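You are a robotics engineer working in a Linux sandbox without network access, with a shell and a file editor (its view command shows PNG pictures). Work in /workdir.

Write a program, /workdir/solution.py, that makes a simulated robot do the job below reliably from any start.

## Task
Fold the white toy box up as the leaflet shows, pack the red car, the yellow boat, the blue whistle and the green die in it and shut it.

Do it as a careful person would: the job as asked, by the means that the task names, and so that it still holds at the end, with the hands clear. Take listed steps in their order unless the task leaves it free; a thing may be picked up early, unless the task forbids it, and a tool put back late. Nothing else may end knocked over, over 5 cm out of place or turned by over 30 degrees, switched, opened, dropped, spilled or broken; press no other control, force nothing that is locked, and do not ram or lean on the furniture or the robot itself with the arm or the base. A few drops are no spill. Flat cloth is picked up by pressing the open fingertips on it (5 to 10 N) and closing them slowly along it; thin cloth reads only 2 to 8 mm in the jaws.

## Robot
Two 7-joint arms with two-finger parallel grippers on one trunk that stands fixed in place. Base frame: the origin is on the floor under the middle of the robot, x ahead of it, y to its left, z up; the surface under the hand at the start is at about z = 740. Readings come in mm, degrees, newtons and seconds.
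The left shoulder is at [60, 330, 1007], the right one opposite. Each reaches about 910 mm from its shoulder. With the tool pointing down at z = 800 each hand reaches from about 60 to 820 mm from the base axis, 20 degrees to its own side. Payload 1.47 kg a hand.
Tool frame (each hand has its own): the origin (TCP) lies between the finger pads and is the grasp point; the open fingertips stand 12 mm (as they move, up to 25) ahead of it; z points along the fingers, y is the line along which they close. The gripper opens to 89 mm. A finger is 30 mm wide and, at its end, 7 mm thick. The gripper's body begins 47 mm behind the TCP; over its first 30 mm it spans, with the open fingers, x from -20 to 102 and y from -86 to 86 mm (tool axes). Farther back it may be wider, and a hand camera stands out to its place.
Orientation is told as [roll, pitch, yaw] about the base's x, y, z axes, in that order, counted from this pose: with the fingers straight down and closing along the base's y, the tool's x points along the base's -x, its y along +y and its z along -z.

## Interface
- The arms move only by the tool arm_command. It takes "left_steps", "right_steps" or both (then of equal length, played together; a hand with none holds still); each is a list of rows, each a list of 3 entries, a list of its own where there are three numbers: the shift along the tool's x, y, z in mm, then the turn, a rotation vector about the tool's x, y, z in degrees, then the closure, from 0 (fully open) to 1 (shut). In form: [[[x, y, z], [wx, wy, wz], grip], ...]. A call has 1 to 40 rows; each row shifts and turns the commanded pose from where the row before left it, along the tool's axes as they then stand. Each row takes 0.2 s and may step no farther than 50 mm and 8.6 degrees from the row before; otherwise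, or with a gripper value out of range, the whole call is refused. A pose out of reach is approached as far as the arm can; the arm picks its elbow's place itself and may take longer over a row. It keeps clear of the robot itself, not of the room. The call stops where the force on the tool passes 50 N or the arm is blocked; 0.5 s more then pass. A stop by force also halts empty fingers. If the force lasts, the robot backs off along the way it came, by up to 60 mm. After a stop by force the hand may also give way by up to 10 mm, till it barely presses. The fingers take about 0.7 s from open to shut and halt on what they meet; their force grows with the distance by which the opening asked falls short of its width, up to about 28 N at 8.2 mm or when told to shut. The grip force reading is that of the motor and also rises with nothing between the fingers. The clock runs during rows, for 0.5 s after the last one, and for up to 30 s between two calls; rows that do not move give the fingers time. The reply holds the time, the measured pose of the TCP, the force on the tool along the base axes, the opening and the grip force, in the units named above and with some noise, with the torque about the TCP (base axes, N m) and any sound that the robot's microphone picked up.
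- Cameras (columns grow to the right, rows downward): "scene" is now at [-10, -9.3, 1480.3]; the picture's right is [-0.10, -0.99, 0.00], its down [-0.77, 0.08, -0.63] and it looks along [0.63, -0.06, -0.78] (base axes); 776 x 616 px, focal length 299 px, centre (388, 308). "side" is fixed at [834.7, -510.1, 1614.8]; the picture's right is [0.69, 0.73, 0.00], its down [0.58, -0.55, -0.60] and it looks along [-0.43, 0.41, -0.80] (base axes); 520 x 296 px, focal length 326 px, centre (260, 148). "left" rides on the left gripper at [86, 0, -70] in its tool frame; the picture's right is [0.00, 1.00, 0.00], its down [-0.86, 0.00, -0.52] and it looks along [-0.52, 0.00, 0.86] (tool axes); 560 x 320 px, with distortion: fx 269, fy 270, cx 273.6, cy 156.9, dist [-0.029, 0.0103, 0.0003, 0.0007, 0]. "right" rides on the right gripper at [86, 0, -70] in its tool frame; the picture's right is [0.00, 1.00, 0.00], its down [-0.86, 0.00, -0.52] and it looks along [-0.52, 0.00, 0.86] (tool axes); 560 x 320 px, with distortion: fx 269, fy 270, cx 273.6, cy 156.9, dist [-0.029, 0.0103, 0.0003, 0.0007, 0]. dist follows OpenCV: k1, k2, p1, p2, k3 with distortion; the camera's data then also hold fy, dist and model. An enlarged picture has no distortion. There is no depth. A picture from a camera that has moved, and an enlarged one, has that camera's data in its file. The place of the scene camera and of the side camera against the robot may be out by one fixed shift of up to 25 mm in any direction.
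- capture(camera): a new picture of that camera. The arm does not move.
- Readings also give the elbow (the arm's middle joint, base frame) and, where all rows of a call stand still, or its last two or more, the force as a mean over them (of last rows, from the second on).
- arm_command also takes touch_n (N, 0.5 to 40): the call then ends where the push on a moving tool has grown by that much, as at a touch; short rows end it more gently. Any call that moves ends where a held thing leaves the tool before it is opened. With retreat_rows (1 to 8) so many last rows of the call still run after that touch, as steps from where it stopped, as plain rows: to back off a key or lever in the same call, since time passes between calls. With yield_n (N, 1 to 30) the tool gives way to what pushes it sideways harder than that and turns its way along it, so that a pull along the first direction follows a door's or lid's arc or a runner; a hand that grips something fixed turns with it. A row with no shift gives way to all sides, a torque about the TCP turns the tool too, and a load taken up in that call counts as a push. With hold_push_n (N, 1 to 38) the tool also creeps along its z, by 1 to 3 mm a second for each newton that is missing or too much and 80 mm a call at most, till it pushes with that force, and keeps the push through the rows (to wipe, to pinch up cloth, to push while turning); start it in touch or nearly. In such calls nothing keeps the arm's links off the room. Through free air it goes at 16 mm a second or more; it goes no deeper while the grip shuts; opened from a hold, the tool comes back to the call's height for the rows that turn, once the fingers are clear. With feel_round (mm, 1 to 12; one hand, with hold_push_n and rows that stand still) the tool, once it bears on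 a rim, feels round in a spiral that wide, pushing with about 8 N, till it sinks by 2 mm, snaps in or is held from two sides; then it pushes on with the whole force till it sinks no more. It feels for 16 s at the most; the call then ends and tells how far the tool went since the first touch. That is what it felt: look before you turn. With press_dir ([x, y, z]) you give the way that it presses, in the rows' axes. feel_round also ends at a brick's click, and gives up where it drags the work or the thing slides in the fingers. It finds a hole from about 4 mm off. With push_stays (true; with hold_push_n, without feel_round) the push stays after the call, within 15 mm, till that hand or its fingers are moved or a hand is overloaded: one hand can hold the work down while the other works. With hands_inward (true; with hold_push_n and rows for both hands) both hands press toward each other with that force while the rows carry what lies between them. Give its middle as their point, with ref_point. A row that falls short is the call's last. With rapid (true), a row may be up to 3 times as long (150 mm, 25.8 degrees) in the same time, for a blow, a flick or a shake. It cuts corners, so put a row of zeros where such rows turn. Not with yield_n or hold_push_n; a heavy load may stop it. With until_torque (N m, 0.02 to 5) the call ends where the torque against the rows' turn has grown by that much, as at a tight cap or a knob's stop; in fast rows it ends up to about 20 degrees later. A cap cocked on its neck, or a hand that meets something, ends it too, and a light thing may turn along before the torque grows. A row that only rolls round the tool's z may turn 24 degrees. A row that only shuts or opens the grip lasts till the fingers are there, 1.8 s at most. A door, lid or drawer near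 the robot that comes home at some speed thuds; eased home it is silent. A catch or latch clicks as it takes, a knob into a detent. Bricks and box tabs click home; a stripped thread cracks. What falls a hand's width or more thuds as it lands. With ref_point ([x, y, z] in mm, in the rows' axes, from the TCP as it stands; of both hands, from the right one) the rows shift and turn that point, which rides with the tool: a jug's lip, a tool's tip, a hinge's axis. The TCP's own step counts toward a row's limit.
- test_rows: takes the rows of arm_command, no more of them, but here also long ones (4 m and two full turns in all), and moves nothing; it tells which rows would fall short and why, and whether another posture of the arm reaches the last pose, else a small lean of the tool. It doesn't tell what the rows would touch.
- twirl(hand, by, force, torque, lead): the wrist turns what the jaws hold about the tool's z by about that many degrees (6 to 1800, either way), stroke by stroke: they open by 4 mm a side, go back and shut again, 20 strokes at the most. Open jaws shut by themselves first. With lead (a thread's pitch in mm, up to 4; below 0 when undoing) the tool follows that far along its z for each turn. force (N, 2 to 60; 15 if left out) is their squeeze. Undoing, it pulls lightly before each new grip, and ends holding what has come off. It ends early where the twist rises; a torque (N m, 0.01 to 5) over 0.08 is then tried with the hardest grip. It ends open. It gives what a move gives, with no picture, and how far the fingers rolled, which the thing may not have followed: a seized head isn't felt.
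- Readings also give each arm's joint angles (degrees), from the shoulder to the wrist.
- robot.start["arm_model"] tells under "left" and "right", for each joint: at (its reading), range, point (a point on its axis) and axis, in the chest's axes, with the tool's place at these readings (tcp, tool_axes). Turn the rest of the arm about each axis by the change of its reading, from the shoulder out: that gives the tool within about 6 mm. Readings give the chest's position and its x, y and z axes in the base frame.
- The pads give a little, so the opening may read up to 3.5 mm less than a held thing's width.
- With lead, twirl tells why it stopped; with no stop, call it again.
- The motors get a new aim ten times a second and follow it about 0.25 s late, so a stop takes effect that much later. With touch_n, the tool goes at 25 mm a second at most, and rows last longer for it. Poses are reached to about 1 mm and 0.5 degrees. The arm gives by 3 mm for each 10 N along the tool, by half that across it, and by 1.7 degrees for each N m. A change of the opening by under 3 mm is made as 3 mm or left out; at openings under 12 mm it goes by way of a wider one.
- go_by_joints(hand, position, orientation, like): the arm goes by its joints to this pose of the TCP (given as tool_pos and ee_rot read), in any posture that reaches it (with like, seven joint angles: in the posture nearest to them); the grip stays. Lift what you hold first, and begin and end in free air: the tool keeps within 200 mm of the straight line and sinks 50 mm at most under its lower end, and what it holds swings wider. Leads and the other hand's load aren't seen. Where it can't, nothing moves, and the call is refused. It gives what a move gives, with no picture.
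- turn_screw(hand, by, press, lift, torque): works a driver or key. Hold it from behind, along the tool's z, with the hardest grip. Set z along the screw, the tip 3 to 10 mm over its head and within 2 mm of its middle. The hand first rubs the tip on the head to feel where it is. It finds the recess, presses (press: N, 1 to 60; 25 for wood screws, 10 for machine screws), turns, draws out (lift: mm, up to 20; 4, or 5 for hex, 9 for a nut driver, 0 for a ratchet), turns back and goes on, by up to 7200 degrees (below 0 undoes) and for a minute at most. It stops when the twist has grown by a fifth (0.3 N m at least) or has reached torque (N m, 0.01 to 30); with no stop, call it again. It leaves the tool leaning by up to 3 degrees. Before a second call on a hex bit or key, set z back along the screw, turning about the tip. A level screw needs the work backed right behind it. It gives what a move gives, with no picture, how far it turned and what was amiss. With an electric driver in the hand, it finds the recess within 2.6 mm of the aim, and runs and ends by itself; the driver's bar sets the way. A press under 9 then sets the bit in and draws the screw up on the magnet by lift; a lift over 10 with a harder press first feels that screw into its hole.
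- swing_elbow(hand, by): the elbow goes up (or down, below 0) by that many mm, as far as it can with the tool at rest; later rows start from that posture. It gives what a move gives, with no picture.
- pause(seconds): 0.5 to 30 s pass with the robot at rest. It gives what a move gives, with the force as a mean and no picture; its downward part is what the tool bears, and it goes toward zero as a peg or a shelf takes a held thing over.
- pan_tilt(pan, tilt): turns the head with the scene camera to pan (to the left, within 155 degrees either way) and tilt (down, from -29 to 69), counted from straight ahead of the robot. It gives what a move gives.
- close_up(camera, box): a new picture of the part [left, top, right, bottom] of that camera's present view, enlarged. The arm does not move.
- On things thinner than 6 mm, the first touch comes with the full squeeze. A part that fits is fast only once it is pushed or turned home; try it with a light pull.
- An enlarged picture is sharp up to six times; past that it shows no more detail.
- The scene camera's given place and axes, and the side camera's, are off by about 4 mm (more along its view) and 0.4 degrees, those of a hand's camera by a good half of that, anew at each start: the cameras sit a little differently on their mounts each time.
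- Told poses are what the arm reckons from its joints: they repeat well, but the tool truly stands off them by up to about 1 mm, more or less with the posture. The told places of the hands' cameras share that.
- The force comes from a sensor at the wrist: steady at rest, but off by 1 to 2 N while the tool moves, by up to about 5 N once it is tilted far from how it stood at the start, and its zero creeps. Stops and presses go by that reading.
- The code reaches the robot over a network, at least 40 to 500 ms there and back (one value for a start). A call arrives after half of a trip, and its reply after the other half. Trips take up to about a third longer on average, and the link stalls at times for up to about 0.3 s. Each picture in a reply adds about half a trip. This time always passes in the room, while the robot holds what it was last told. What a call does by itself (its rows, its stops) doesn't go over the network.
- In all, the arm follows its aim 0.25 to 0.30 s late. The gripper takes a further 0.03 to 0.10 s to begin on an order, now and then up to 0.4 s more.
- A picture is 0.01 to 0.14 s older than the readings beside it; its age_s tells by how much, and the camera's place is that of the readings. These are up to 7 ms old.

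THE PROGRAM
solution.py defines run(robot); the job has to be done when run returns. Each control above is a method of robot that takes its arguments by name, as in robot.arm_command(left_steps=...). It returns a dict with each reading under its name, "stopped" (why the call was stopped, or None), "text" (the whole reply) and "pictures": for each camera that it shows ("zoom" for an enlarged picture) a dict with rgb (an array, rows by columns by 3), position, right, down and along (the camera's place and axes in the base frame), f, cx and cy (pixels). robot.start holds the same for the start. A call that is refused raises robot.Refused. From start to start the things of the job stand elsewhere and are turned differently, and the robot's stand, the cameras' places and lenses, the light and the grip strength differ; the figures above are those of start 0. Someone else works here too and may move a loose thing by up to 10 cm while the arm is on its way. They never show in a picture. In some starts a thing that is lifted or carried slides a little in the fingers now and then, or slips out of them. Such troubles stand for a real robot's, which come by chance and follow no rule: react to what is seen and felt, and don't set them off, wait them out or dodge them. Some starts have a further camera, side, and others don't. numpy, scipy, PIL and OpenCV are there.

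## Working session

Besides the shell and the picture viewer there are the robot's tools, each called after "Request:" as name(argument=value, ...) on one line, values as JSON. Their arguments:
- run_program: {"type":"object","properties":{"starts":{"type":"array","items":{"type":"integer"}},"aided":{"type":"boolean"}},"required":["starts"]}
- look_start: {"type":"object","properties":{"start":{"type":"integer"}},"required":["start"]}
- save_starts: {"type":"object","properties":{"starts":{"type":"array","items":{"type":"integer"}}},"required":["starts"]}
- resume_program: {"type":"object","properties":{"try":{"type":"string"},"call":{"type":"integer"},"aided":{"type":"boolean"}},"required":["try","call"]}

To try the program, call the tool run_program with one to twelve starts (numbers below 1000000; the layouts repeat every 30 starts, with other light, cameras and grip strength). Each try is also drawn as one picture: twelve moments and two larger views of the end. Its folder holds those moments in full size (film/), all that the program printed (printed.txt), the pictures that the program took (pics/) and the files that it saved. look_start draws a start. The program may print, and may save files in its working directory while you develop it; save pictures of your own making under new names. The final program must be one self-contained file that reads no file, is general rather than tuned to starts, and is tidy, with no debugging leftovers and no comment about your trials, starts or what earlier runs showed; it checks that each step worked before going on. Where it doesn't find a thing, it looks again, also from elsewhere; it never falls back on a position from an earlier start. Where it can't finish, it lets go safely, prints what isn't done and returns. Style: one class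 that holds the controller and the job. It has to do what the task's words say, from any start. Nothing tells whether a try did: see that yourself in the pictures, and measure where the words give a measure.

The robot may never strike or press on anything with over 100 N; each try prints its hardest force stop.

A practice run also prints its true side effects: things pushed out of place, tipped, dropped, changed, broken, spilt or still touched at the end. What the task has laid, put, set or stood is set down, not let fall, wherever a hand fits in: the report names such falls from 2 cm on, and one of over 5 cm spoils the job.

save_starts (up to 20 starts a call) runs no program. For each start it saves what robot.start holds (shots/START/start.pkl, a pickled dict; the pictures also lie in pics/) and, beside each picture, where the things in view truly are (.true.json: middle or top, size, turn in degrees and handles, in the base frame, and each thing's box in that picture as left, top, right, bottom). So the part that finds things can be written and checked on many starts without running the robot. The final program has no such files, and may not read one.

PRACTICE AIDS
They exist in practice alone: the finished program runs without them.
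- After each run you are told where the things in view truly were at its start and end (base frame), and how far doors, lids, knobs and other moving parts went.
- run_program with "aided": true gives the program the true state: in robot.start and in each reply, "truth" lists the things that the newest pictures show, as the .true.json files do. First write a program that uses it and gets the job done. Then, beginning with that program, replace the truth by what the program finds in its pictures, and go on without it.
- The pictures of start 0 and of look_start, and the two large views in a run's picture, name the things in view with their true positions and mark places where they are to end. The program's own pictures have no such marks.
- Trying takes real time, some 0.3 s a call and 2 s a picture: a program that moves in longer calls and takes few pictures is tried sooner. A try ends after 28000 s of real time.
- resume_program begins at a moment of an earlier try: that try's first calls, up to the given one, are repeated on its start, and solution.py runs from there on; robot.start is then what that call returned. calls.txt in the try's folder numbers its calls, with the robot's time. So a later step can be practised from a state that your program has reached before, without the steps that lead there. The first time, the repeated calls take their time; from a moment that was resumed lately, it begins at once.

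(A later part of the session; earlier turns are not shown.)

```bash
cd /workdir && sed -n 1,520p dev/job.py
```

```text
import re

import cv2
import numpy as np
from scipy.spatial.transform import Rotation

UP = np.array([0.0, 0.0, 1.0])
HANDS = ("left", "right")
OPEN = 89.0
FINGER = 15.0
PRY = 11.5
SHOULDER = {"left": np.array([60.0, 330.0, 1007.0]), "right": np.array([60.0, -330.0, 1007.0])}


# The blank, in mm from the middle of its floor: across it, and along it toward the lid.
# Each panel has its parent and its outline; the outline begins with the crease.
PANELS = {
    "floor": (None, [(-86, 72), (86, 72), (86, -72), (-86, -72)]),
    "front wall": ("floor", [(-86.5, -72), (86.5, -72), (86.5, -124.1), (-86.5, -124.1)]),
    "wall top": ("front wall", [(-86, -124.1), (86, -124.1), (86, -128.9), (-86, -128.9)]),
    "inner wall": ("wall top", [(-84, -128.9), (84, -128.9), (81, -180.5), (-81, -180.5)]),
    "back wall": (None, [(-86, 72), (86, 72), (86, 124.1), (-86, 124.1)]),
    "lid": ("back wall", [(-83.3, 124.1), (83.3, 124.1), (83.3, 261.1), (-83.3, 261.1)]),
    "flap": ("lid", [(-78.5, 261.1), (78.5, 261.1), (66.5, 305.5), (-66.5, 305.5)]),
}
SIDES = {"near": -1, "far": 1}
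PANELS.update({
    side + name: (parent.replace("*", side), [(sign * a, b) for a, b in outline])
    for side, sign in SIDES.items() for name, parent, outline in [
        (" side", "floor", [(86, -70.5), (86, 70.5), (138.3, 70.5), (138.3, -70.5)]),
        (" front ear", "* side", [(88, -69.7), (137, -69.7), (137, -110), (127, -130), (88, -130)]),
        (" back ear", "* side", [(88, 69.7), (137, 69.7), (137, 106.5), (127, 126.5), (88, 126.5)]),
        (" wing", "lid", [(82.5, 257), (82.5, 129), (100, 136), (114, 154), (127.5, 178), (127.5, 239)])]})
# Each toy's length, width and height, its hue from and to, and its place in the box.
TOYS = {"red car": ((52, 28, 19), (-15, 14), (32, -26)), "yellow boat": ((55, 26, 20), (39, 68), (-32, -22)),
        "blue whistle": ((48, 24, 17), (175, 230), (32, 33)), "green die": ((20, 20, 20), (75, 135), (-32, 38))}
POSE = {"x": 30.0, "y": 30.0, "yaw": 10.0}
MOUNT = ("dx", "dy", "dz", "rx", "ry", "rz")


def unit(v):
    v = np.asarray(v, float)
    return v / np.linalg.norm(v)


def turn(axis, degrees):
    return Rotation.from_rotvec(unit(axis) * np.radians(degrees)).as_matrix()


def cos(degrees):
    return np.cos(np.radians(degrees))


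def sin(degrees):
    return np.sin(np.radians(degrees))


def heading(v):
    return np.degrees(np.arctan2(v[1], v[0]))


def tool_frame(camera, toward=None, lean=0.0):
    """Fingers down, hand camera on the side `camera`, wrist leaning `toward`."""
    x = unit([camera[0], camera[1], 0.0])
    frame = np.column_stack([x, np.cross(-UP, x), -UP])
    return frame if not lean else turn(np.cross(UP, toward), lean) @ frame


def tip_reach(width):
    """How far the fingertips stand ahead of the TCP at this opening."""
    return np.sqrt(55.0 ** 2 - (width / 2 - 8.2) ** 2) - 30.8


def project(picture, points):
    """Pixel of each base-frame point."""
    rays = np.asarray(points, float) - picture["position"]
    depth = np.maximum(rays @ picture["along"], 1.0)
    x, y = rays @ picture["right"] / depth, rays @ picture["down"] / depth
    if picture.get("dist") is not None:
        k1, k2, p1, p2, k3 = picture["dist"]
        r2 = np.minimum(x * x + y * y, 2.0)
        gain = 1 + r2 * (k1 + r2 * (k2 + r2 * k3))
        x, y = x * gain + 2 * p1 * x * y + p2 * (r2 + 2 * x * x), y * gain + p1 * (r2 + 2 * y * y) + 2 * p2 * x * y
    return np.stack([picture["f"] * x + picture["cx"], picture.get("fy", picture["f"]) * y + picture["cy"]], -1)


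def sample(image, pixels):
    pixels = (pixels - 0.5).astype(np.float32)
    return cv2.remap(image, pixels[..., 0], pixels[..., 1], cv2.INTER_LINEAR)


def remounted(picture, model):
    """The picture with its camera shifted and turned by the model's mount errors."""
    errors = np.array([model.get(k, 0.0) for k in MOUNT])
    spin = Rotation.from_rotvec(errors[3:], degrees=True).as_matrix()
    return {**picture, "position": picture["position"] + errors[:3], **{k: spin @ picture[k] for k in ("right", "down", "along")}}


def hinge(outline, degrees):
    """The motion that folds a panel up about its crease."""
    start, end, beyond = (np.r_[corner, 0.0] for corner in outline[:3])
    axis = (end - start) * np.sign(np.cross(end - start, beyond - start)[2])
    motion = np.eye(4)
    motion[:3, :3] = cv2.Rodrigues(unit(axis) * np.radians(degrees))[0]
    motion[:3, 3] = start - motion[:3, :3] @ start
    return motion


def rim(outline):
    """Points round a panel, with the outward direction at each."""
    corners = np.array(outline, float)
    points, normals = [], []
    for start, end in zip(corners, np.roll(corners, -1, 0)):
        count = int(np.linalg.norm(end - start) / 6)
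        normal = unit([end[1] - start[1], start[0] - end[0]])
        points += [start + (end - start) * (i + 1) / (count + 1) for i in range(count)]
        normals += [normal * np.sign(normal @ (start - corners.mean(0)))] * count
    return np.array(points), np.array(normals)


class Trouble(Exception):
    """A step did not work."""


class Job:
    def __init__(self, robot):
        self.robot = robot
        self.state = dict(robot.start)
        self.table = 740.0
        self.pressed = {}
        self.mount = {}
        self.gains = {}
        self.toys = {}
        self.clicks = 0
        self.box = {"x": 500.0, "y": 0.0, "yaw": 90.0, **dict.fromkeys(PANELS, 0.0)}
        rims = [rim(outline) for _, outline in PANELS.values()]
        self.rim_point, self.rim_normal = (np.vstack(part) for part in zip(*rims))
        self.rim_panel = np.concatenate([[i] * len(points) for i, (points, _) in enumerate(rims)])
        self.aim = {h: self.pose(h) for h in HANDS}
        self.width = {h: float(np.clip(self.state[h + "_gripper_width"], 0, OPEN)) for h in HANDS}

    # ------------------------------------------------------------ motion
    def call(self, control, **arguments):
        reply = getattr(self.robot, control)(**arguments)
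        self.state.update(reply)
        self.clicks += str(reply.get("heard")).count("click")
        if reply.get("stopped"):
            self.aim = {hand: self.pose(hand) for hand in HANDS}
            self.pressed = dict.fromkeys(self.pressed, np.zeros(3))
        return reply

    def pose(self, hand):
        angles = Rotation.from_euler("xyz", self.state[hand + "_ee_rot"], degrees=True)
        return np.array(self.state[hand + "_tool_pos"], float), angles.as_matrix() @ np.diag([-1.0, 1.0, -1.0])

    def force(self, hand):
        return np.array(self.state[hand + "_force"], float)

    def tip(self, hand):
        place, frame = self.pose(hand)
        return place + frame[:, 2] * tip_reach(self.state[hand + "_gripper_width"])

    def split(self, hand, frame):
        """A tool frame as (lean vector, heading of the camera), clear of the wrist's dead angle."""
        axis = np.cross(-UP, frame[:, 2])
        size = np.linalg.norm(axis)
        lean = axis / max(size, 1e-9) * np.arctan2(size, -frame[2, 2])
        azimuth = heading(Rotation.from_rotvec(-lean).apply(frame[:, 0]))
        dead = 160.0 if hand == "left" else 200.0
        return np.r_[lean, (azimuth - dead) % 360 + dead - 360]

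    def rows(self, hand, way, speed):
        """Rows through waypoints (fingertip place, frame, opening), the waypoint of each row, and the last pose."""
        (place, frame), width = self.aim[hand], self.width[hand]
        rows, legs = [], []
        for leg, (goal, goal_frame, goal_width) in enumerate(way):
            start, start_width = place + frame[:, 2] * tip_reach(width), width
            a, b = self.split(hand, frame), self.split(hand, goal_frame)
            swing = np.degrees(np.linalg.norm(b[:3] - a[:3])) + abs(b[3] - a[3])
            count = int(np.ceil(max(np.linalg.norm(goal - start) / (0.2 * speed), abs(goal_width - width) / (0.2 * speed),
                                    swing / min(8.0, 0.2 * speed), 1.0)))
            for share in np.arange(1, count + 1) / count:
                c = a + (b - a) * share
                new_frame = Rotation.from_rotvec(c[:3]).as_matrix() @ tool_frame([cos(c[3]), sin(c[3])])
                width = start_width + (goal_width - start_width) * share
                new_place = start + (goal - start) * share - new_frame[:, 2] * tip_reach(width)
                rows.append([(frame.T @ (new_place - place)).tolist(),
                             Rotation.from_matrix(frame.T @ new_frame).as_rotvec(degrees=True).tolist(),
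                             float(np.clip(1 - width / OPEN, 0, 1))])
                legs.append(leg)
                place, frame = new_place, new_frame
        return rows, legs, (place, frame)

    def move(self, hand, *way, speed=200.0, loose=8.0, **options):
        """Go through waypoints, also when something slides out of the fingers on the way.

        Returns whether a touch ended the move; any other stop, or a miss by over `loose` mm, is trouble."""
        for _ in range(5):
            rows, legs, end = self.rows(hand, way, speed)
            for first in range(0, len(rows), 40):
                stop = self.call("arm_command", **{hand + "_steps": rows[first:first + 40]}, **options)["stopped"]
                if stop:
                    break
            row = re.search(r"row (\d+)", stop or "")
            done = min(first + int(row[1]), len(rows)) - 1 if row else len(rows) - 1
            self.width[hand] = OPEN * (1 - rows[done][2])
            if not stop or "left the tool" not in stop:
                break
            way = way[legs[done]:]
        miss = np.linalg.norm(self.pose(hand)[0] - end[0])
        if not stop and miss <= loose:
            self.aim[hand] = end
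            return False
        self.settle(hand)
        if stop and "touch_n" in options:
            return True
        raise Trouble("the %s hand did not get there: %s" % (hand, stop or "%.0f mm short" % miss))

    def aimed(self, hand):
        place, frame = self.aim[hand]
        return place + frame[:, 2] * tip_reach(self.width[hand]), frame, self.width[hand]

    def shift(self, hand, by, **options):
        tip, frame, width = self.aimed(hand)
        return self.move(hand, (tip + by, frame, width), **options)

    def settle(self, hand):
        """Take the measured pose of an unloaded hand as its aim."""
        self.aim[hand] = self.pose(hand)

    def jaws(self, hand, width):
        self.width[hand] = width
        self.call("arm_command", **{hand + "_steps": [[[0, 0, 0], [0, 0, 0], 1 - width / OPEN]]})
        return self.state[hand + "_gripper_width"]

    def push(self, hand, direction, newtons, steps, **options):
        """Force-controlled push along `direction` while the tool makes these steps."""
        frame = self.aim[hand][1]
        grip = 1 - self.width[hand] / OPEN
        rows = [[(frame.T @ step).tolist(), [0, 0, 0], grip] for step in steps]
        reply = self.call("arm_command", **{hand + "_steps": rows}, hold_push_n=newtons,
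                          press_dir=(frame.T @ direction).tolist(), **options)
        self.aim[hand] = (self.pose(hand)[0], frame)
        return reply

    def travel(self, hand, goal, frame, width, height=100.0):
        """Up, across the box and down to a fingertip place."""
        tip, now, opening = self.aimed(hand)
        level = max(self.table + height, self.corners(self.box)[:, 2].max() + 40)
        if np.linalg.norm((goal - tip)[:2]) < 8 and np.allclose(frame, now, atol=0.03):
            return self.move(hand, (goal, frame, width))
        way = [(np.r_[tip[:2], level], now, opening)] if tip[2] < level - 3 else []
        way.append((np.r_[goal[:2], max(level, goal[2])], frame, width))
        if goal[2] < level - 3:
            way.append((goal, frame, width))
        self.tuck_elbow(hand)
        self.move(hand, *way)

    def within_reach(self, hand, tip, frame):
        """The frame, leant toward the shoulder as far as the arm needs to reach the tip."""
        axis = np.cross(UP, SHOULDER[hand] - tip)
        for lean in range(0, 46, 2):
            leant = turn(axis, lean) @ frame
            if np.linalg.norm(tip - 271 * leant[:, 2] - SHOULDER[hand]) < 705:
                break
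        return leant

    def nearest_hand(self, place):
        return min(HANDS, key=lambda hand: np.linalg.norm(place[:2] - SHOULDER[hand][:2]))

    def elbow_out(self, hand):
        """How far the elbow stands outside the upright plane through shoulder and wrist."""
        place, frame = self.pose(hand)
        normal = unit(np.cross(UP, place - 250 * frame[:, 2] - SHOULDER[hand]))
        return (np.array(self.state[hand + "_elbow"]) - SHOULDER[hand]) @ normal * (1 if hand == "left" else -1)

    def tuck_elbow(self, hand):
        if abs(self.elbow_out(hand)) > 50:
            self.call("swing_elbow", hand=hand, by=150)
            self.settle(hand)

    def rest(self, hand):
        """Take the arm up out of the scene camera's way, elbow up and hand camera ahead."""
        self.call("go_by_joints", hand=hand, position=[400.0, SHOULDER[hand][1] * 0.95, self.table + 320],
                  orientation=[0.0, 0.0, 180.0], like=[0.0, 0.0, 0.0, 100.0, 0.0, 75.0, 0.0])
        self.settle(hand)

    def wait(self, seconds):
        self.call("pause", seconds=seconds)

    # ------------------------------------------------------------ seeing the box
    def panel_frames(self, model):
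        """Each panel's motion from the flat drawing to the base frame."""
        along = np.array([cos(model["yaw"]), sin(model["yaw"]), 0.0])
        base = np.eye(4)
        base[:3] = np.column_stack([np.cross(along, UP) * np.sign(along[1]), along, UP, [model["x"], model["y"], self.table + 0.8]])
        frames = {None: base}
        for name, (parent, outline) in PANELS.items():
            frames[name] = frames[parent] @ hinge(outline, model[name])
        return np.array([frames[name] for name in PANELS])

    def behind_arms(self, picture, points):
        """Which points the arms hide from this camera."""
        eye = picture["position"]
        rays = points - eye
        lengths = np.linalg.norm(rays, axis=-1)
        hidden = np.zeros(points.shape[:-1], bool)
        for hand in HANDS:
            place, frame = self.pose(hand)
            elbow, wrist = np.array(self.state[hand + "_elbow"]), place - 250 * frame[:, 2]
            jaw = frame[:, 1] * self.state[hand + "_gripper_width"] / 2
            links = [(place + side * jaw + 8 * frame[:, 2], place + side * jaw - 45 * frame[:, 2], 22) for side in (-1, 1)]
            if picture["camera"] != hand:
                links += [(place - 70 * frame[:, 2], wrist, 60), (wrist, elbow, 75), (elbow, SHOULDER[hand], 80),
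                          (place + frame @ [86, 0, -70], place + frame @ [50, 0, -110], 30)]
            for start, end, radius in links:
                for ball in np.linspace(start, end, int(np.linalg.norm(end - start) / radius * 2) + 2) - eye:
                    depth = rays @ ball / lengths
                    hidden |= (ball @ ball - depth ** 2 < radius ** 2) & (depth > 0) & (depth < lengths)
        return hidden

    def panel_hits(self, frames, eye, points):
        """For each panel and point, how far beyond the point the ray from the eye meets the panel."""
        hits = []
        for frame, (_, outline) in zip(frames, PANELS.values()):
            start, rays = (eye - frame[:3, 3]) @ frame[:3, :3], (points - eye) @ frame[:3, :3]
            share = -start[2] / np.where(abs(rays[:, 2]) < 1e-6, 1e-6, rays[:, 2])
            corners = np.array(outline, float)
            edges, spots = np.roll(corners, -1, 0) - corners, (start + share[:, None] * rays)[:, None, :2] - corners
            turns = edges[:, 0] * spots[..., 1] - edges[:, 1] * spots[..., 0]
            inside = (turns > 0).all(1) | (turns < 0).all(1)
            hits.append(np.where(inside, (share - 1) * np.linalg.norm(rays, axis=1), np.inf))
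        return np.array(hits)

    def edges(self, picture, model, span):
        """Where the model's visible edges should be, and how the picture darkens across them within `span` mm."""
        view, frames = remounted(picture, model), self.panel_frames(model)
        eye, own = view["position"], frames[self.rim_panel]
        faces = 0.8 * np.sign(np.einsum("ij,ij->i", eye - own[:, :3, 3], own[:, :3, 2]))
        flat = np.column_stack([self.rim_point, faces, np.ones(len(own))])
        points = np.einsum("ijk,ik->ij", own[:, :3], flat)
        outward = np.einsum("ijk,ik->ij", own[:, :3, :2], self.rim_normal)
        others = np.arange(len(PANELS))[:, None] != self.rim_panel
        covered = ((self.panel_hits(frames, eye, points - 2 * outward) < 0) & others).any(0)
        continued = ((self.panel_hits(frames, eye, points + 3 * outward) < 12) & others).any(0)
        pixels = project(view, points)
        normals = (project(view, points + np.cross(outward, own[:, :3, 2])) - pixels) @ [[0, -1], [1, 0]]
        normals *= np.sign(np.einsum("ij,ij->i", normals, project(view, points + outward) - pixels))[:, None]
        normals /= np.maximum(np.linalg.norm(normals, axis=1, keepdims=True), 1e-9)
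        inside = ((pixels > 6) & (pixels < np.array(picture["rgb"].shape[1::-1]) - 6)).all(1)
        seen = inside & ~covered & ~continued & ~self.behind_arms(view, points)
        if seen.sum() < 25:
            raise Trouble("the box is hidden")
        scale = view["f"] / np.linalg.norm(points[seen] - eye, axis=1).mean()
        offsets = np.arange(-int(2 * span * scale) - 4, int(2 * span * scale) + 5) / 2
        profile = sample(picture["white"], pixels[seen, None] + offsets[:, None] * normals[seen, None])
        steps = (profile[:, :-6] - profile[:, 6:]) / (np.maximum(profile[:, :-6], 0) + 40)
        best = np.argmax(steps * (1 - 0.5 * (offsets[3:-3] / offsets[-3]) ** 2), axis=1)
        peak = np.maximum(steps - 0.5 * steps[np.arange(len(best)), best, None], 0) * (abs(np.arange(steps.shape[1]) - best[:, None]) < 5)
        return {"panel": self.rim_panel[seen], "flat": flat[seen], "pixel": pixels[seen], "normal": normals[seen], "scale": scale,
                "offset": peak @ offsets[3:-3] / (peak.sum(1) + 1e-9), "strength": np.clip(steps.max(1) / 0.3 - 0.2, 0, 1)}

    def fit(self, picture, model, free, spans=(10, 7, 4, 3, 2, 2)):
        """Adjust the `free` values of the model (name: how far it may be off) to the edges in the picture."""
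        names, spread = list(free), np.array(list(free.values()))
        model, first = dict(model), np.array([model.get(name, 0.0) for name in free])
        values = first.copy()
        for span in spans:
            edges = self.edges(picture, model, span)

            def across_edges(trial):
                points = np.einsum("ijk,ik->ij", self.panel_frames(trial)[edges["panel"], :3], edges["flat"])
                return np.einsum("ij,ij->i", project(remounted(picture, trial), points) - edges["pixel"], edges["normal"])

            slopes = np.column_stack([across_edges({**model, name: value + 0.05}) / 0.05 for name, value in zip(names, values)])
            step = np.zeros(len(names))
            for tolerance in span * edges["scale"] * np.array([1, 0.5, 0.3, 0.2, 0.2]):
                weights = edges["strength"] / (1 + ((edges["offset"] - slopes @ step) / tolerance) ** 2) / tolerance ** 2 / 8
                step = np.linalg.solve((slopes.T * weights) @ slopes + np.diag(spread ** -2.0),
                                       (slopes.T * weights) @ edges["offset"] + (first - values) / spread ** 2)
            values = values + step
            model.update(zip(names, values))
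        return model

    def support(self, picture, model, panels=PANELS):
        """The share of these panels' visible edges that the picture bears out."""
        edges = self.edges(picture, model, 1.5)
        chosen = np.isin(edges["panel"], [i for i, name in enumerate(PANELS) if name in panels])
        return edges["strength"][chosen].sum() / (chosen.sum() + 3)

    def ground(self, low, high, step, height=0.0):
        """A grid of points over the table; its rows run along x."""
        x, y = np.meshgrid(np.arange(low[0], high[0], step), np.arange(low[1], high[1], step), indexing="ij")
        return np.stack([x, y, np.full_like(x, self.table + height, float)], -1)

    def silhouette(self, model, eye, grid):
        """The part of the grid that the box covers or hides from the eye."""
        mask = np.zeros(grid.shape[:2], np.uint8)
        for frame, (_, outline) in zip(self.panel_frames(model), PANELS.values()):
            rays = np.array(outline) @ frame[:3, :2].T + frame[:3, 3] - eye
            cells = (eye + rays * (grid[0, 0, 2] - eye[2]) / rays[:, 2:] - grid[0, 0]) / (grid[1, 0, 0] - grid[0, 0, 0])
            cv2.fillConvexPoly(mask, np.round(cells[:, 1::-1] * 16).astype(np.int32), 1, shift=4)
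        return mask

    def search(self, picture, model, yaws):
        """The place and yaw at which the box, as now folded, best matches the white in the picture."""
        grid = self.ground((-150, -750), (1250, 750), 4.0)
        white = sample(picture["white"], project(picture, grid))
        white = np.clip(white / np.percentile(white, 97), 0, 1)
        white[self.behind_arms(picture, grid)] = 0.3
        middle, best = np.array([model["x"], model["y"]]), (-np.inf, model)
        for yaw in yaws:
            shape = self.silhouette({**model, "yaw": yaw}, picture["position"], self.ground(middle - 340, middle + 340, 4.0))
            outer, inner = cv2.dilate(shape, np.ones((7, 7))) - shape, shape - cv2.erode(shape, np.ones((7, 7)))
            scores = cv2.matchTemplate(white, (inner / inner.sum() - outer / outer.sum()).astype(np.float32), cv2.TM_CCORR)
            _, score, _, (column, row) = cv2.minMaxLoc(scores)
            if score > best[0]:
                best = score, {**model, "x": grid[row, column, 0] + 340, "y": grid[row, column, 1] + 340, "yaw": yaw}
        return best[1]

    def prepared(self, picture, camera):
        """A picture with its camera's data as arrays, the known mount error taken out and a whiteness channel."""
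        rgb = picture["rgb"].astype(np.float32)
        picture = {**picture, **{k: np.array(picture[k], float) for k in ("position", "right", "down", "along")}}
        picture.update(camera=camera, white=cv2.GaussianBlur(2 * rgb[..., 2] - rgb[..., 0], (0, 0), 0.7))
        return remounted(picture, self.mount) if camera == "scene" else picture

    def capture(self, camera):
        return self.prepared(self.call("capture", camera=camera)["pictures"][camera], camera)

    def close_up(self, points):
        """An enlarged scene picture that holds these points."""
        size = np.array(self.overview["rgb"].shape[1::-1])
        pixels = project(self.overview, points)
        half = size * np.clip((np.ptp(pixels, axis=0) / size).max() / 2, 1 / 12, 1 / 2)
        middle = np.clip((pixels.min(0) + pixels.max(0)) / 2, half, size - half)
        reply = self.call("close_up", camera="scene", box=np.r_[middle - half, middle + half].round().astype(int).tolist())
        return self.prepared(reply["pictures"]["zoom"], "scene")

    def corners(self, model):
        return np.vstack([np.array(outline) @ frame[:3, :2].T + frame[:3, 3]
                          for frame, (_, outline) in zip(self.panel_frames(model), PANELS.values())])

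    def set_box(self, model):
        """`along` points from the front wall to the lid; `across` away from the robot."""
        self.box = model
        self.centre = np.array([model["x"], model["y"], self.table])
        self.along = np.array([cos(model["yaw"]), sin(model["yaw"]), 0.0])
        self.across = np.cross(self.along, UP) * np.sign(self.along[1])
        self.front_hand, self.lid_hand = HANDS if self.along[1] < 0 else HANDS[::-1]

    def at(self, a, b, z=0.0):
        return self.centre + a * self.across + b * self.along + z * UP

    def outward(self, hand):
        return self.along if hand == self.lid_hand else -self.along

    def box_picture(self, model):
        corners = self.corners(model)
        return self.close_up(np.vstack([corners + [45, 45, 0], corners - [45, 45, 0], corners + 90 * UP]))

    def follow(self, picture, model, moved):
        """The model fitted to the picture; the `moved` panels may stand at any angle."""
        if moved:
            model = self.fit(picture, model, POSE, spans=(8, 4, 3))
        for name in moved:
            angles = np.arange(-4.0, 125, 3)
            merits = [self.support(picture, {**model, name: angle}, name) - 0.002 * abs(angle - model[name]) for angle in angles]
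            model = {**model, name: angles[np.argmax(merits)]}
        free = {name: 6.0 if name in moved else 1.5 for name in PANELS if name in moved or model[name] > 15}
        return self.fit(picture, model, {**POSE, **free}, spans=(4, 3, 2, 2) if moved else (10, 7, 4, 3, 2, 2))

    def locate(self, *moved):
        """Find the box again; it is sought all over the table if it is not where it was."""
        model = self.box
        for attempt in range(3):
            picture = self.box_picture(model)
            model = self.follow(picture, model, moved)
            if self.support(picture, model) > 0.62:
                return self.set_box(model)
            if attempt == 1:
                for hand in HANDS:
                    self.withdraw(hand)
                    self.rest(hand)
            whole = self.capture("scene")
            model = self.search(whole, self.box, self.box["yaw"] + np.arange(-45, 46, 3))
            model = self.fit(whole, model, POSE, spans=(16, 10, 7, 5))
        raise Trouble("the box cannot be made out")

    # ------------------------------------------------------------ survey
    def survey(self):
        """Find the blank, feel the table's height and tie the scene camera to the arms."""
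        for hand in HANDS:
            self.rest(hand)
        self.overview = self.capture("scene")
        model = self.search(self.overview, self.box, range(0, 360, 3))
        model = self.fit(self.overview, model, {**POSE, "dz": 20.0}, spans=(20, 14, 10, 7, 5))
        self.mount = {"dz": model.pop("dz")}
        self.overview = remounted(self.overview, self.mount)
        self.set_box(model)
        self.locate()
        self.feel_table()
        for _ in range(3):
            self.locate()
            before = self.centre
            views = [view for hand in HANDS for view in self.hand_views(hand)]
            self.locate()
            if len(views) > 1 and np.linalg.norm(self.centre - before) < 2:
                break
        else:
            raise Trouble("the hand cameras do not find the blank")
        self.set_box({**self.box, **{key: np.mean([model[key] for _, model in views]) for key in POSE}})
        picture = self.box_picture(self.box)
        model = self.fit(picture, self.box, {"dx": 30.0, "dy": 30.0}, spans=(45, 35, 25, 16, 10))
        model = self.fit(picture, model, dict(zip(MOUNT, (15, 15, 15, 0.4, 0.4, 0.4))))
        self.mount = {key: self.mount.get(key, 0.0) + model[key] for key in MOUNT}
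        self.overview = self.capture("scene")
        for picture in [self.overview] + [picture for picture, _ in views]:
            floor = np.array([[self.at(a, b, 2) for a in range(-70, 71, 10)] for b in range(-50, 110, 10)])
            colours = sample(picture["rgb"], project(picture, floor)).reshape(-1, 3)
```

```bash
cd /workdir && sed -n 520,860p dev/job.py
```

```text
            colours = sample(picture["rgb"], project(picture, floor)).reshape(-1, 3)
            self.gains[picture["camera"]] = 1 / np.percentile(colours, 70, axis=0).astype(np.float32)
        self.edge = self.find_edge([picture for picture, _ in views])
        self.map_table()

    def feel_table(self):
        hand = self.nearest_hand(self.centre)
        self.travel(hand, self.at(-20, 20, 35), tool_frame([1, 0]), 0.0)
        if not self.shift(hand, -60 * UP, speed=25, touch_n=6):
            raise Trouble("the finger does not meet the blank")
        self.pressed[hand] = self.press(hand, 4)
        self.table = self.tip(hand)[2] - 1.6
        self.let_up(hand)
        self.shift(hand, 60 * UP)
        self.rest(hand)

    def hand_views(self, hand):
        """Two looks at the blank from opposite sides, in whose mean the hand camera's own error cancels."""
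        over = self.at(-50, 60, 200)
        reach = over[:2] - SHOULDER[hand][:2]
        over[:2] -= unit(reach) * max(np.linalg.norm(reach) - 600, 0)
        views = []
        for side in (-1, 1):
            self.travel(hand, over, tool_frame([0, side]), 0.0)
            self.wait(0.5)
            picture = self.capture(hand)
            model = self.fit(picture, self.box, POSE, spans=(45, 35, 25, 16, 10, 7))
            model = self.fit(picture, model, {**POSE, **dict(zip(MOUNT, (0.1, 0.1, 3, 0.25, 0.25, 0.01)))}, spans=(7, 5, 4, 3, 3))
            if self.support(picture, model) > 0.7:
                views.append((picture, model))
        self.rest(hand)
        return views if len(views) == 2 else []

    def colours(self, picture, grid):
        """Hue, saturation and brightness over the grid, with the card as white."""
        return cv2.cvtColor(sample(picture["rgb"], project(picture, grid)) * self.gains[picture["camera"]], cv2.COLOR_RGB2HSV)

    def table_colours(self, picture, grid):
        """The colours over the grid, the table's own colour, and where the blank lies."""
        colours = self.colours(picture, grid)
        card = self.silhouette(self.box, picture["position"], grid)
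        around = (cv2.dilate(card, np.ones((21, 21))) > card) & (colours[..., 2] > 0.1)
        return colours, np.median(colours[around], axis=0), cv2.dilate(card, np.ones((5, 5)))

    def find_edge(self, hand_pictures):
        """The x at which the table's colour begins."""
        grid = self.ground((50, self.centre[1] - 300), (self.centre[0] + 100, self.centre[1] + 300), 1.5)
        rise = 0
        for picture in hand_pictures:
            colours, table, card = self.table_colours(picture, grid)
            likeness = np.clip(1 - np.linalg.norm((colours - table) / [25, 0.4, 0.4 * table[2]], axis=-1), 0, 1)
            rise = rise + ((likeness[4:] - likeness[:-4]) * (1 - card[2:-2])).sum(1)
        return grid[np.argmax(np.convolve(rise, np.ones(3), "same")) + 2, 0, 0]

    def map_table(self):
        """Find the toys, and how far each spot of the table is from anything else."""
        self.grid = self.ground((100, -700), (1100, 700), 4.0)
        colours, table, card = self.table_colours(self.overview, self.grid)
        bare = (abs(colours - table)[..., :2] < [10, 0.18]).all(-1) & (colours[..., 2] > 0.5 * table[2])
        free = cv2.medianBlur(bare.astype(np.uint8), 5) | card
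        self.toy_ground = free.copy()
        for name in TOYS:
            free[np.linalg.norm(self.grid - self.find_toy(name)[0], axis=-1) < 48] = 1
        row = np.searchsorted(self.grid[:, 0, 0], self.edge + 16)
        free[:row] = free[row]
        blocked = cv2.morphologyEx(1 - free, cv2.MORPH_OPEN, np.ones((3, 3)))
        self.room = 4 * cv2.distanceTransform(1 - blocked, cv2.DIST_L2, 5)

    def on_map(self, layer, places):
        cells = np.clip((np.asarray(places)[..., :2] - self.grid[0, 0, :2]) / 4, 0, np.array(layer.shape) - 1).round().astype(int)
        return layer[cells[..., 0], cells[..., 1]]

    # ------------------------------------------------------------ toys
    def toy_blobs(self, picture, name, low, high, step):
        """Patches with a toy's colour, the likeliest first, as (misfit in size, middle, long axis)."""
        (length, width, height), (first, last), _ = TOYS[name]
        grid = self.ground(low, high, step, 0.6 * height)
        hue, saturation, value = cv2.split(self.colours(picture, grid))
        mask = ((hue - first) % 360 < last - first) & (saturation > (0.4 if first < 45 else 0.22)) & (value > 0.2)
        mask = cv2.morphologyEx(cv2.medianBlur(mask.astype(np.uint8), 3), cv2.MORPH_CLOSE, np.ones((int(7 / step) | 1,) * 2))
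        blobs = []
        for contour in cv2.findContours(mask, cv2.RETR_EXTERNAL, cv2.CHAIN_APPROX_NONE)[0]:
            _, sides, angle = cv2.minAreaRect(contour)
            moments = cv2.moments(contour)
            if moments["m00"] < 4:
                continue
            angle += 90 * (sides[1] > sides[0])
            middle = np.r_[grid[0, 0, :2] + step * np.array([moments["m01"], moments["m10"]]) / moments["m00"], self.table]
            axis, ray = np.array([sin(angle), cos(angle), 0.0]), middle - picture["position"]
            smear = 0.5 * height * abs(np.array([ray @ axis, ray @ np.cross(UP, axis)]) / ray[2])
            size = step * (np.sort(sides)[::-1] + 1)
            blobs.append((abs(np.log(size / (smear + [length, width]))).sum(), middle, axis))
        return sorted(blobs, key=lambda blob: blob[0])

    def sighting(self, picture, name, near, radius):
        """A toy's middle and long axis if the picture shows it within `radius` of a place."""
        blobs = self.toy_blobs(picture, name, near[:2] - radius, near[:2] + radius, 1.0)
        return blobs[0][1:] if blobs and blobs[0][0] < 0.65 else None

    def find_toy(self, name):
        """Seek a toy with the scene camera and, if that fails, with the hand cameras."""
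        low, high = (self.edge - 10, -650), (1000, 650)
        blobs = [blob for blob in self.toy_blobs(self.capture("scene"), name, low, high, 2.0) if blob[0] < 2]
        among_things = cv2.blur(1.0 - self.toy_ground, (31, 31))
        for _, middle, _ in sorted(blobs, key=lambda blob: blob[0] + 3 * self.on_map(among_things, blob[1]))[:2]:
            picture = self.close_up(middle + 70 * np.array([[1, 1, 0], [1, -1, 0], [-1, 1, 0], [-1, -1, 0]]))
            if found := self.sighting(picture, name, middle, 60):
                self.toys[name] = found
                return found
        for y in sorted((-300, -100, 100, 300), key=lambda y: abs(y - self.toys.get(name, [self.centre])[0][1])):
            over = np.array([self.edge + 280, y, self.table + 260])
            hand = self.nearest_hand(over)
            self.travel(hand, over, self.within_reach(hand, over, tool_frame([1, 0], [-1, 0, 0], 15)), 0.0)
            found = self.sighting(self.capture(hand), name, over, 300)
            self.rest(hand)
            if found:
                self.toys[name] = found
                return found
        raise Trouble("the %s is not to be seen" % name)

    def grip_on(self, hand, name):
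        """The fingertip place and frame that take a toy by its width, clear of what is round it."""
        (length, width, _), (middle, axis) = TOYS[name][0], self.toys[name]
        others = [place for other, (place, _) in self.toys.items() if other != name]

        def trouble(camera):
            jaw = np.cross(UP, camera)
            body = np.maximum(45 - self.on_map(self.room, middle + np.array([45 * jaw, -45 * jaw, 90 * camera])), 0).sum()
            fingers = sum(max(42 - np.linalg.norm(middle + side * 30 * jaw - place), 0) for place in others for side in (-1, 1))
            return body + fingers + 0.05 * abs(heading(camera)) + 100 * (abs(heading(camera)) > 130)

        camera = min((turn(UP, t) @ axis for t in range(0, 360, 90 if length == width else 180)), key=trouble)
        away = max((turn(UP, t)[:, 0] for t in range(90, 271, 15)), key=lambda way: self.on_map(self.room, middle + 50 * way))
        frame = tool_frame(camera, away, np.clip((100 - self.on_map(self.room, middle)) * 0.4, 0, 15))
        frame = self.within_reach(hand, middle + 60 * UP, frame)
        return middle + UP * (3 + FINGER * abs(frame[2, 0]) + (width / 2 + 10) * abs(frame[2, 1])), frame

    def pick(self, name):
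        """Take a toy up. Returns the hand that holds it."""
        opening = TOYS[name][0][1] + 24.0
        hand = self.nearest_hand(self.find_toy(name)[0])
        for _ in range(3):
            tip, frame = self.grip_on(hand, name)
            self.travel(hand, tip - 90 * frame[:, 2], self.within_reach(hand, tip - 90 * frame[:, 2], frame), opening)
            found = self.sighting(self.capture(hand), name, tip, 150)
            if not found:
                raise Trouble("the hand camera does not show the " + name)
            self.toys[name] = found
            if np.linalg.norm((found[0] - tip)[:2]) < 12:
                break
        tip, frame = self.grip_on(hand, name)
        self.move(hand, (tip - 60 * frame[:, 2], frame, opening), (tip - 28 * frame[:, 2], frame, opening), speed=120)
        if self.move(hand, (tip, frame, opening), speed=25, touch_n=7):
            raise Trouble("a finger met something beside the " + name)
        if self.jaws(hand, 0.0) < 10:
            raise Trouble("the fingers missed the " + name)
        return hand

    def carry(self, hand, stops, height):
        """Carry a toy low by way of these places and set it down on the last."""
        tip, frame, _ = self.aimed(hand)
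        level = self.table + height
        upright = min((tool_frame([0, side]) for side in (-1, 1) if side * stops[-1][1] < 250),
                      key=lambda goal: abs(self.split(hand, goal)[3] - self.split(hand, frame)[3]))
        tips = [np.r_[stop[:2], level] for stop in stops]
        way = [(tip - frame[:, 2] * (level - tip[2]) / -frame[2, 2], frame, 0.0)]
        way += [(stop, self.within_reach(hand, stop, upright), 0.0) for stop in tips]
        self.move(hand, *way, (stops[-1] + 22 * UP, way[-1][1], 0.0), speed=150)
        if self.state[hand + "_gripper_width"] < 10:
            raise Trouble("the toy slipped out")
        self.set_down(hand, stops[-1][2])

    def set_down(self, hand, surface):
        self.shift(hand, UP * (surface - 1 - self.aimed(hand)[0][2]), speed=20, touch_n=4)
        self.jaws(hand, self.state[hand + "_gripper_width"] + 12)
        self.shift(hand, 85 * UP)

    def clear_away(self, name, crowding):
        """Move a toy that lies in the blank's way to the nearest free spot."""
        def attempt():
            hand = self.pick(name)
            spots, here = self.grid[::3, ::3].reshape(-1, 3), self.toys[name][0]
            lacks = [90 - self.on_map(crowding, spots), 95 - self.on_map(self.room, spots), self.edge + 70 - spots[:, 0],
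                     abs(np.linalg.norm((spots - SHOULDER[hand])[:, :2], axis=1) - 480) - 200]
            lacks += [85 - np.linalg.norm(spots - place, axis=1) for other, (place, _) in self.toys.items() if other != name]
            self.carry(hand, [spots[np.argmin(np.linalg.norm(spots - here, axis=1) + 30 * np.maximum(lacks, 0).sum(0))]], 50)

        self.achieve("the %s is in the way" % name, attempt, lambda: self.on_map(crowding, self.find_toy(name)[0]) > 72, tries=6)

    def packed(self, name):
        offset = self.find_toy(name)[0] - self.centre
        return abs(offset @ self.across) < 70 and abs(offset @ self.along) < 58

    def pack(self, name):
        def attempt():
            self.locate()
            hand = self.pick(name)
            a, b = TOYS[name][2]
            offset = self.toys[name][0] - self.centre
            stops = []
            if offset @ self.along > 40:
                stops = [self.at(155, 10)] if offset @ self.across > 155 else [self.at(155, 290), self.at(155, 10)]
                if offset @ self.across < 100 and offset @ self.along < 280:
                    stops.insert(0, self.at(offset @ self.across, 290))
            self.carry(hand, stops + [self.at(a, b, 1.6)], 72)

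        self.achieve("the %s is not in the box" % name, attempt, lambda: self.packed(name), tries=6)

    # ------------------------------------------------------------ making room
    def work_place(self):
        """Where to fold: square to the robot, clear of the leaflet, the near wing well on or off the table."""
        y = -50 * np.sign(self.along[1])

        def cost(x):
            far_side = [(x + 138, y + b * np.sign(self.along[1])) for b in range(-140, 261, 20)]
            depth = x - self.edge
            return abs(x - 500) + 10 * max(95 - self.on_map(self.room, far_side).min(), 0) + 1000 * (depth < 96 or 116 < depth < 148)

        return {"x": min(np.arange(self.edge, self.edge + 300, 2), key=cost), "y": y, "yaw": 90 * np.sign(self.along[1])}

    def slide_way(self, goal):
        """The box's poses on the way to the goal."""
        change = {key: goal[key] - self.box[key] for key in POSE}
        change["yaw"] = (change["yaw"] + 180) % 360 - 180
        return [{**self.box, **{key: self.box[key] + change[key] * share for key in POSE}} for share in np.linspace(0, 1, 9)]

    def make_room(self, goal):
        swept = np.bitwise_or.reduce([self.silhouette(model, 1e5 * UP, self.grid) for model in self.slide_way(goal)])
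        crowding = 4 * cv2.distanceTransform(1 - swept, cv2.DIST_L2, 5)
        for name in TOYS:
            self.clear_away(name, crowding)

    def slide_box(self, goal):
        """Take the blank by its near side wall and slide it to the work place."""
        def attempt():
            hand, lean = self.front_hand, -4.0
            tip, frame = self.at(-86 - 20 * sin(lean), 0, 21), tool_frame(self.outward(hand), -self.across, lean)
            self.travel(hand, tip, frame, 36.0)
            self.pinch(hand)
            way = []
            for model in self.slide_way(goal)[1:]:
                spin = turn(UP, model["yaw"] - self.box["yaw"])
                way.append(([model["x"], model["y"], self.table] + spin @ (tip - self.centre), spin @ frame, 0.0))
            self.move(hand, *way, speed=60)
            self.jaws(hand, 36.0)
            self.set_box(model)

        def done():
            self.locate()
            return np.linalg.norm(self.centre[:2] - [goal["x"], goal["y"]]) < 6 and abs(self.along[0]) < 0.04

        self.achieve("the blank is not at the work place", attempt, done)

    # ------------------------------------------------------------ steps and their checks
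    def withdraw(self, hand):
        """Let go of whatever the hand holds or presses and take it to its side of the box."""
        if hand in self.pressed:
            self.let_up(hand)
        side = np.sign(SHOULDER[hand][1])
        tip = self.aimed(hand)[0]
        if tip[1] * side < 280 or tip[2] < self.table + 160:
            goal = np.array([max(self.centre[0] - 80, 380), side * 300, self.table + 200])
            self.travel(hand, goal, tool_frame([1, 0]), self.width[hand], 130)

    def recover(self, hand):
        """After a mishap: set down or release what is between the fingers and rise."""
        self.pressed.pop(hand, None)
        self.settle(hand)
        opening = self.state[hand + "_gripper_width"]
        if self.width[hand] < 1 and opening > 12:
            self.set_down(hand, self.table)
        elif self.tip(hand)[2] < self.table + 150:
            self.jaws(hand, max(opening, 12.0))
            self.shift(hand, -60 * self.aim[hand][1][:, 2], speed=80, loose=60)

    def achieve(self, shortfall, attempt, done, tries=4):
        """Repeat an attempt till the look that follows it shows the step done."""
        for _ in range(tries):
            if done():
                return
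            try:
                attempt()
            except Trouble as trouble:
                print("Trying again:", trouble)
                for hand in HANDS:
                    self.recover(hand)
            for hand in sorted(HANDS, key=lambda hand: hand in self.pressed):
                self.withdraw(hand)
        if not done():
            raise Trouble(shortfall)

    def crease(self, least, attempt, *names):
        """Fold till these panels stand at the `least` angle or more."""
        def done():
            self.locate(*names)
            return min(self.box[name] for name in names) >= least

        self.achieve("the %s will not stay up" % " or ".join(names), attempt, done)

    # ------------------------------------------------------------ folding moves
    def yielding(self, hand, place):
        """The shift of the aim that adds one newton of downward push, and no sideways one."""
        arm = place - SHOULDER[hand]
        reach = np.linalg.norm(arm[:2])
        return -UP * 0.15 + 1.5e-6 * reach * (arm[2] * np.r_[arm[:2], 0] / reach - reach * UP)

    def press(self, hand, newtons):
        """Press straight down from just above a surface; returns the shift of the aim."""
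        idle, tip = self.force(hand)[2], self.aimed(hand)[0]
        step = self.yielding(hand, tip)
        self.move(hand, (tip - 3 * UP, *self.aimed(hand)[1:]),
                  (tip - 3 * UP + step * newtons, *self.aimed(hand)[1:]), speed=30, loose=45)
        for _ in range(2):
            missing = newtons - (self.force(hand)[2] - idle)
            if abs(missing) > 2 + 0.05 * newtons:
                self.shift(hand, step * np.clip(missing, -12, 12), speed=30, loose=45)
        return self.aimed(hand)[0] - tip

    def hold_down(self, hand, a, b, lean=25.0, newtons=36.0):
        """Pin the box with a fingertip, and see that it still lies where it was seen."""
        for _ in range(3):
            before, tip = self.centre, self.at(a, b, 5 + 7 * sin(lean))
            self.travel(hand, tip, self.within_reach(hand, tip, tool_frame(self.across, self.outward(hand), lean)), 0.0)
            self.pressed[hand] = self.press(hand, newtons)
            self.locate()
            if hand in self.pressed and np.linalg.norm(self.centre - before) < 8:
                return
            self.withdraw(hand)
        raise Trouble("the box does not lie still")

    def pinch(self, hand):
        if self.jaws(hand, 0.0) < 0.8:
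            raise Trouble("the fingers missed the card")

    def let_up(self, hand):
        tip, frame, width = self.aimed(hand)
        tip = tip - self.pressed.pop(hand)
        self.move(hand, (tip, frame, width), (tip + 15 * UP, frame, width), speed=60, loose=40)
        self.settle(hand)

    def lift_edge(self, hand, edge, inward, length, frame):
```

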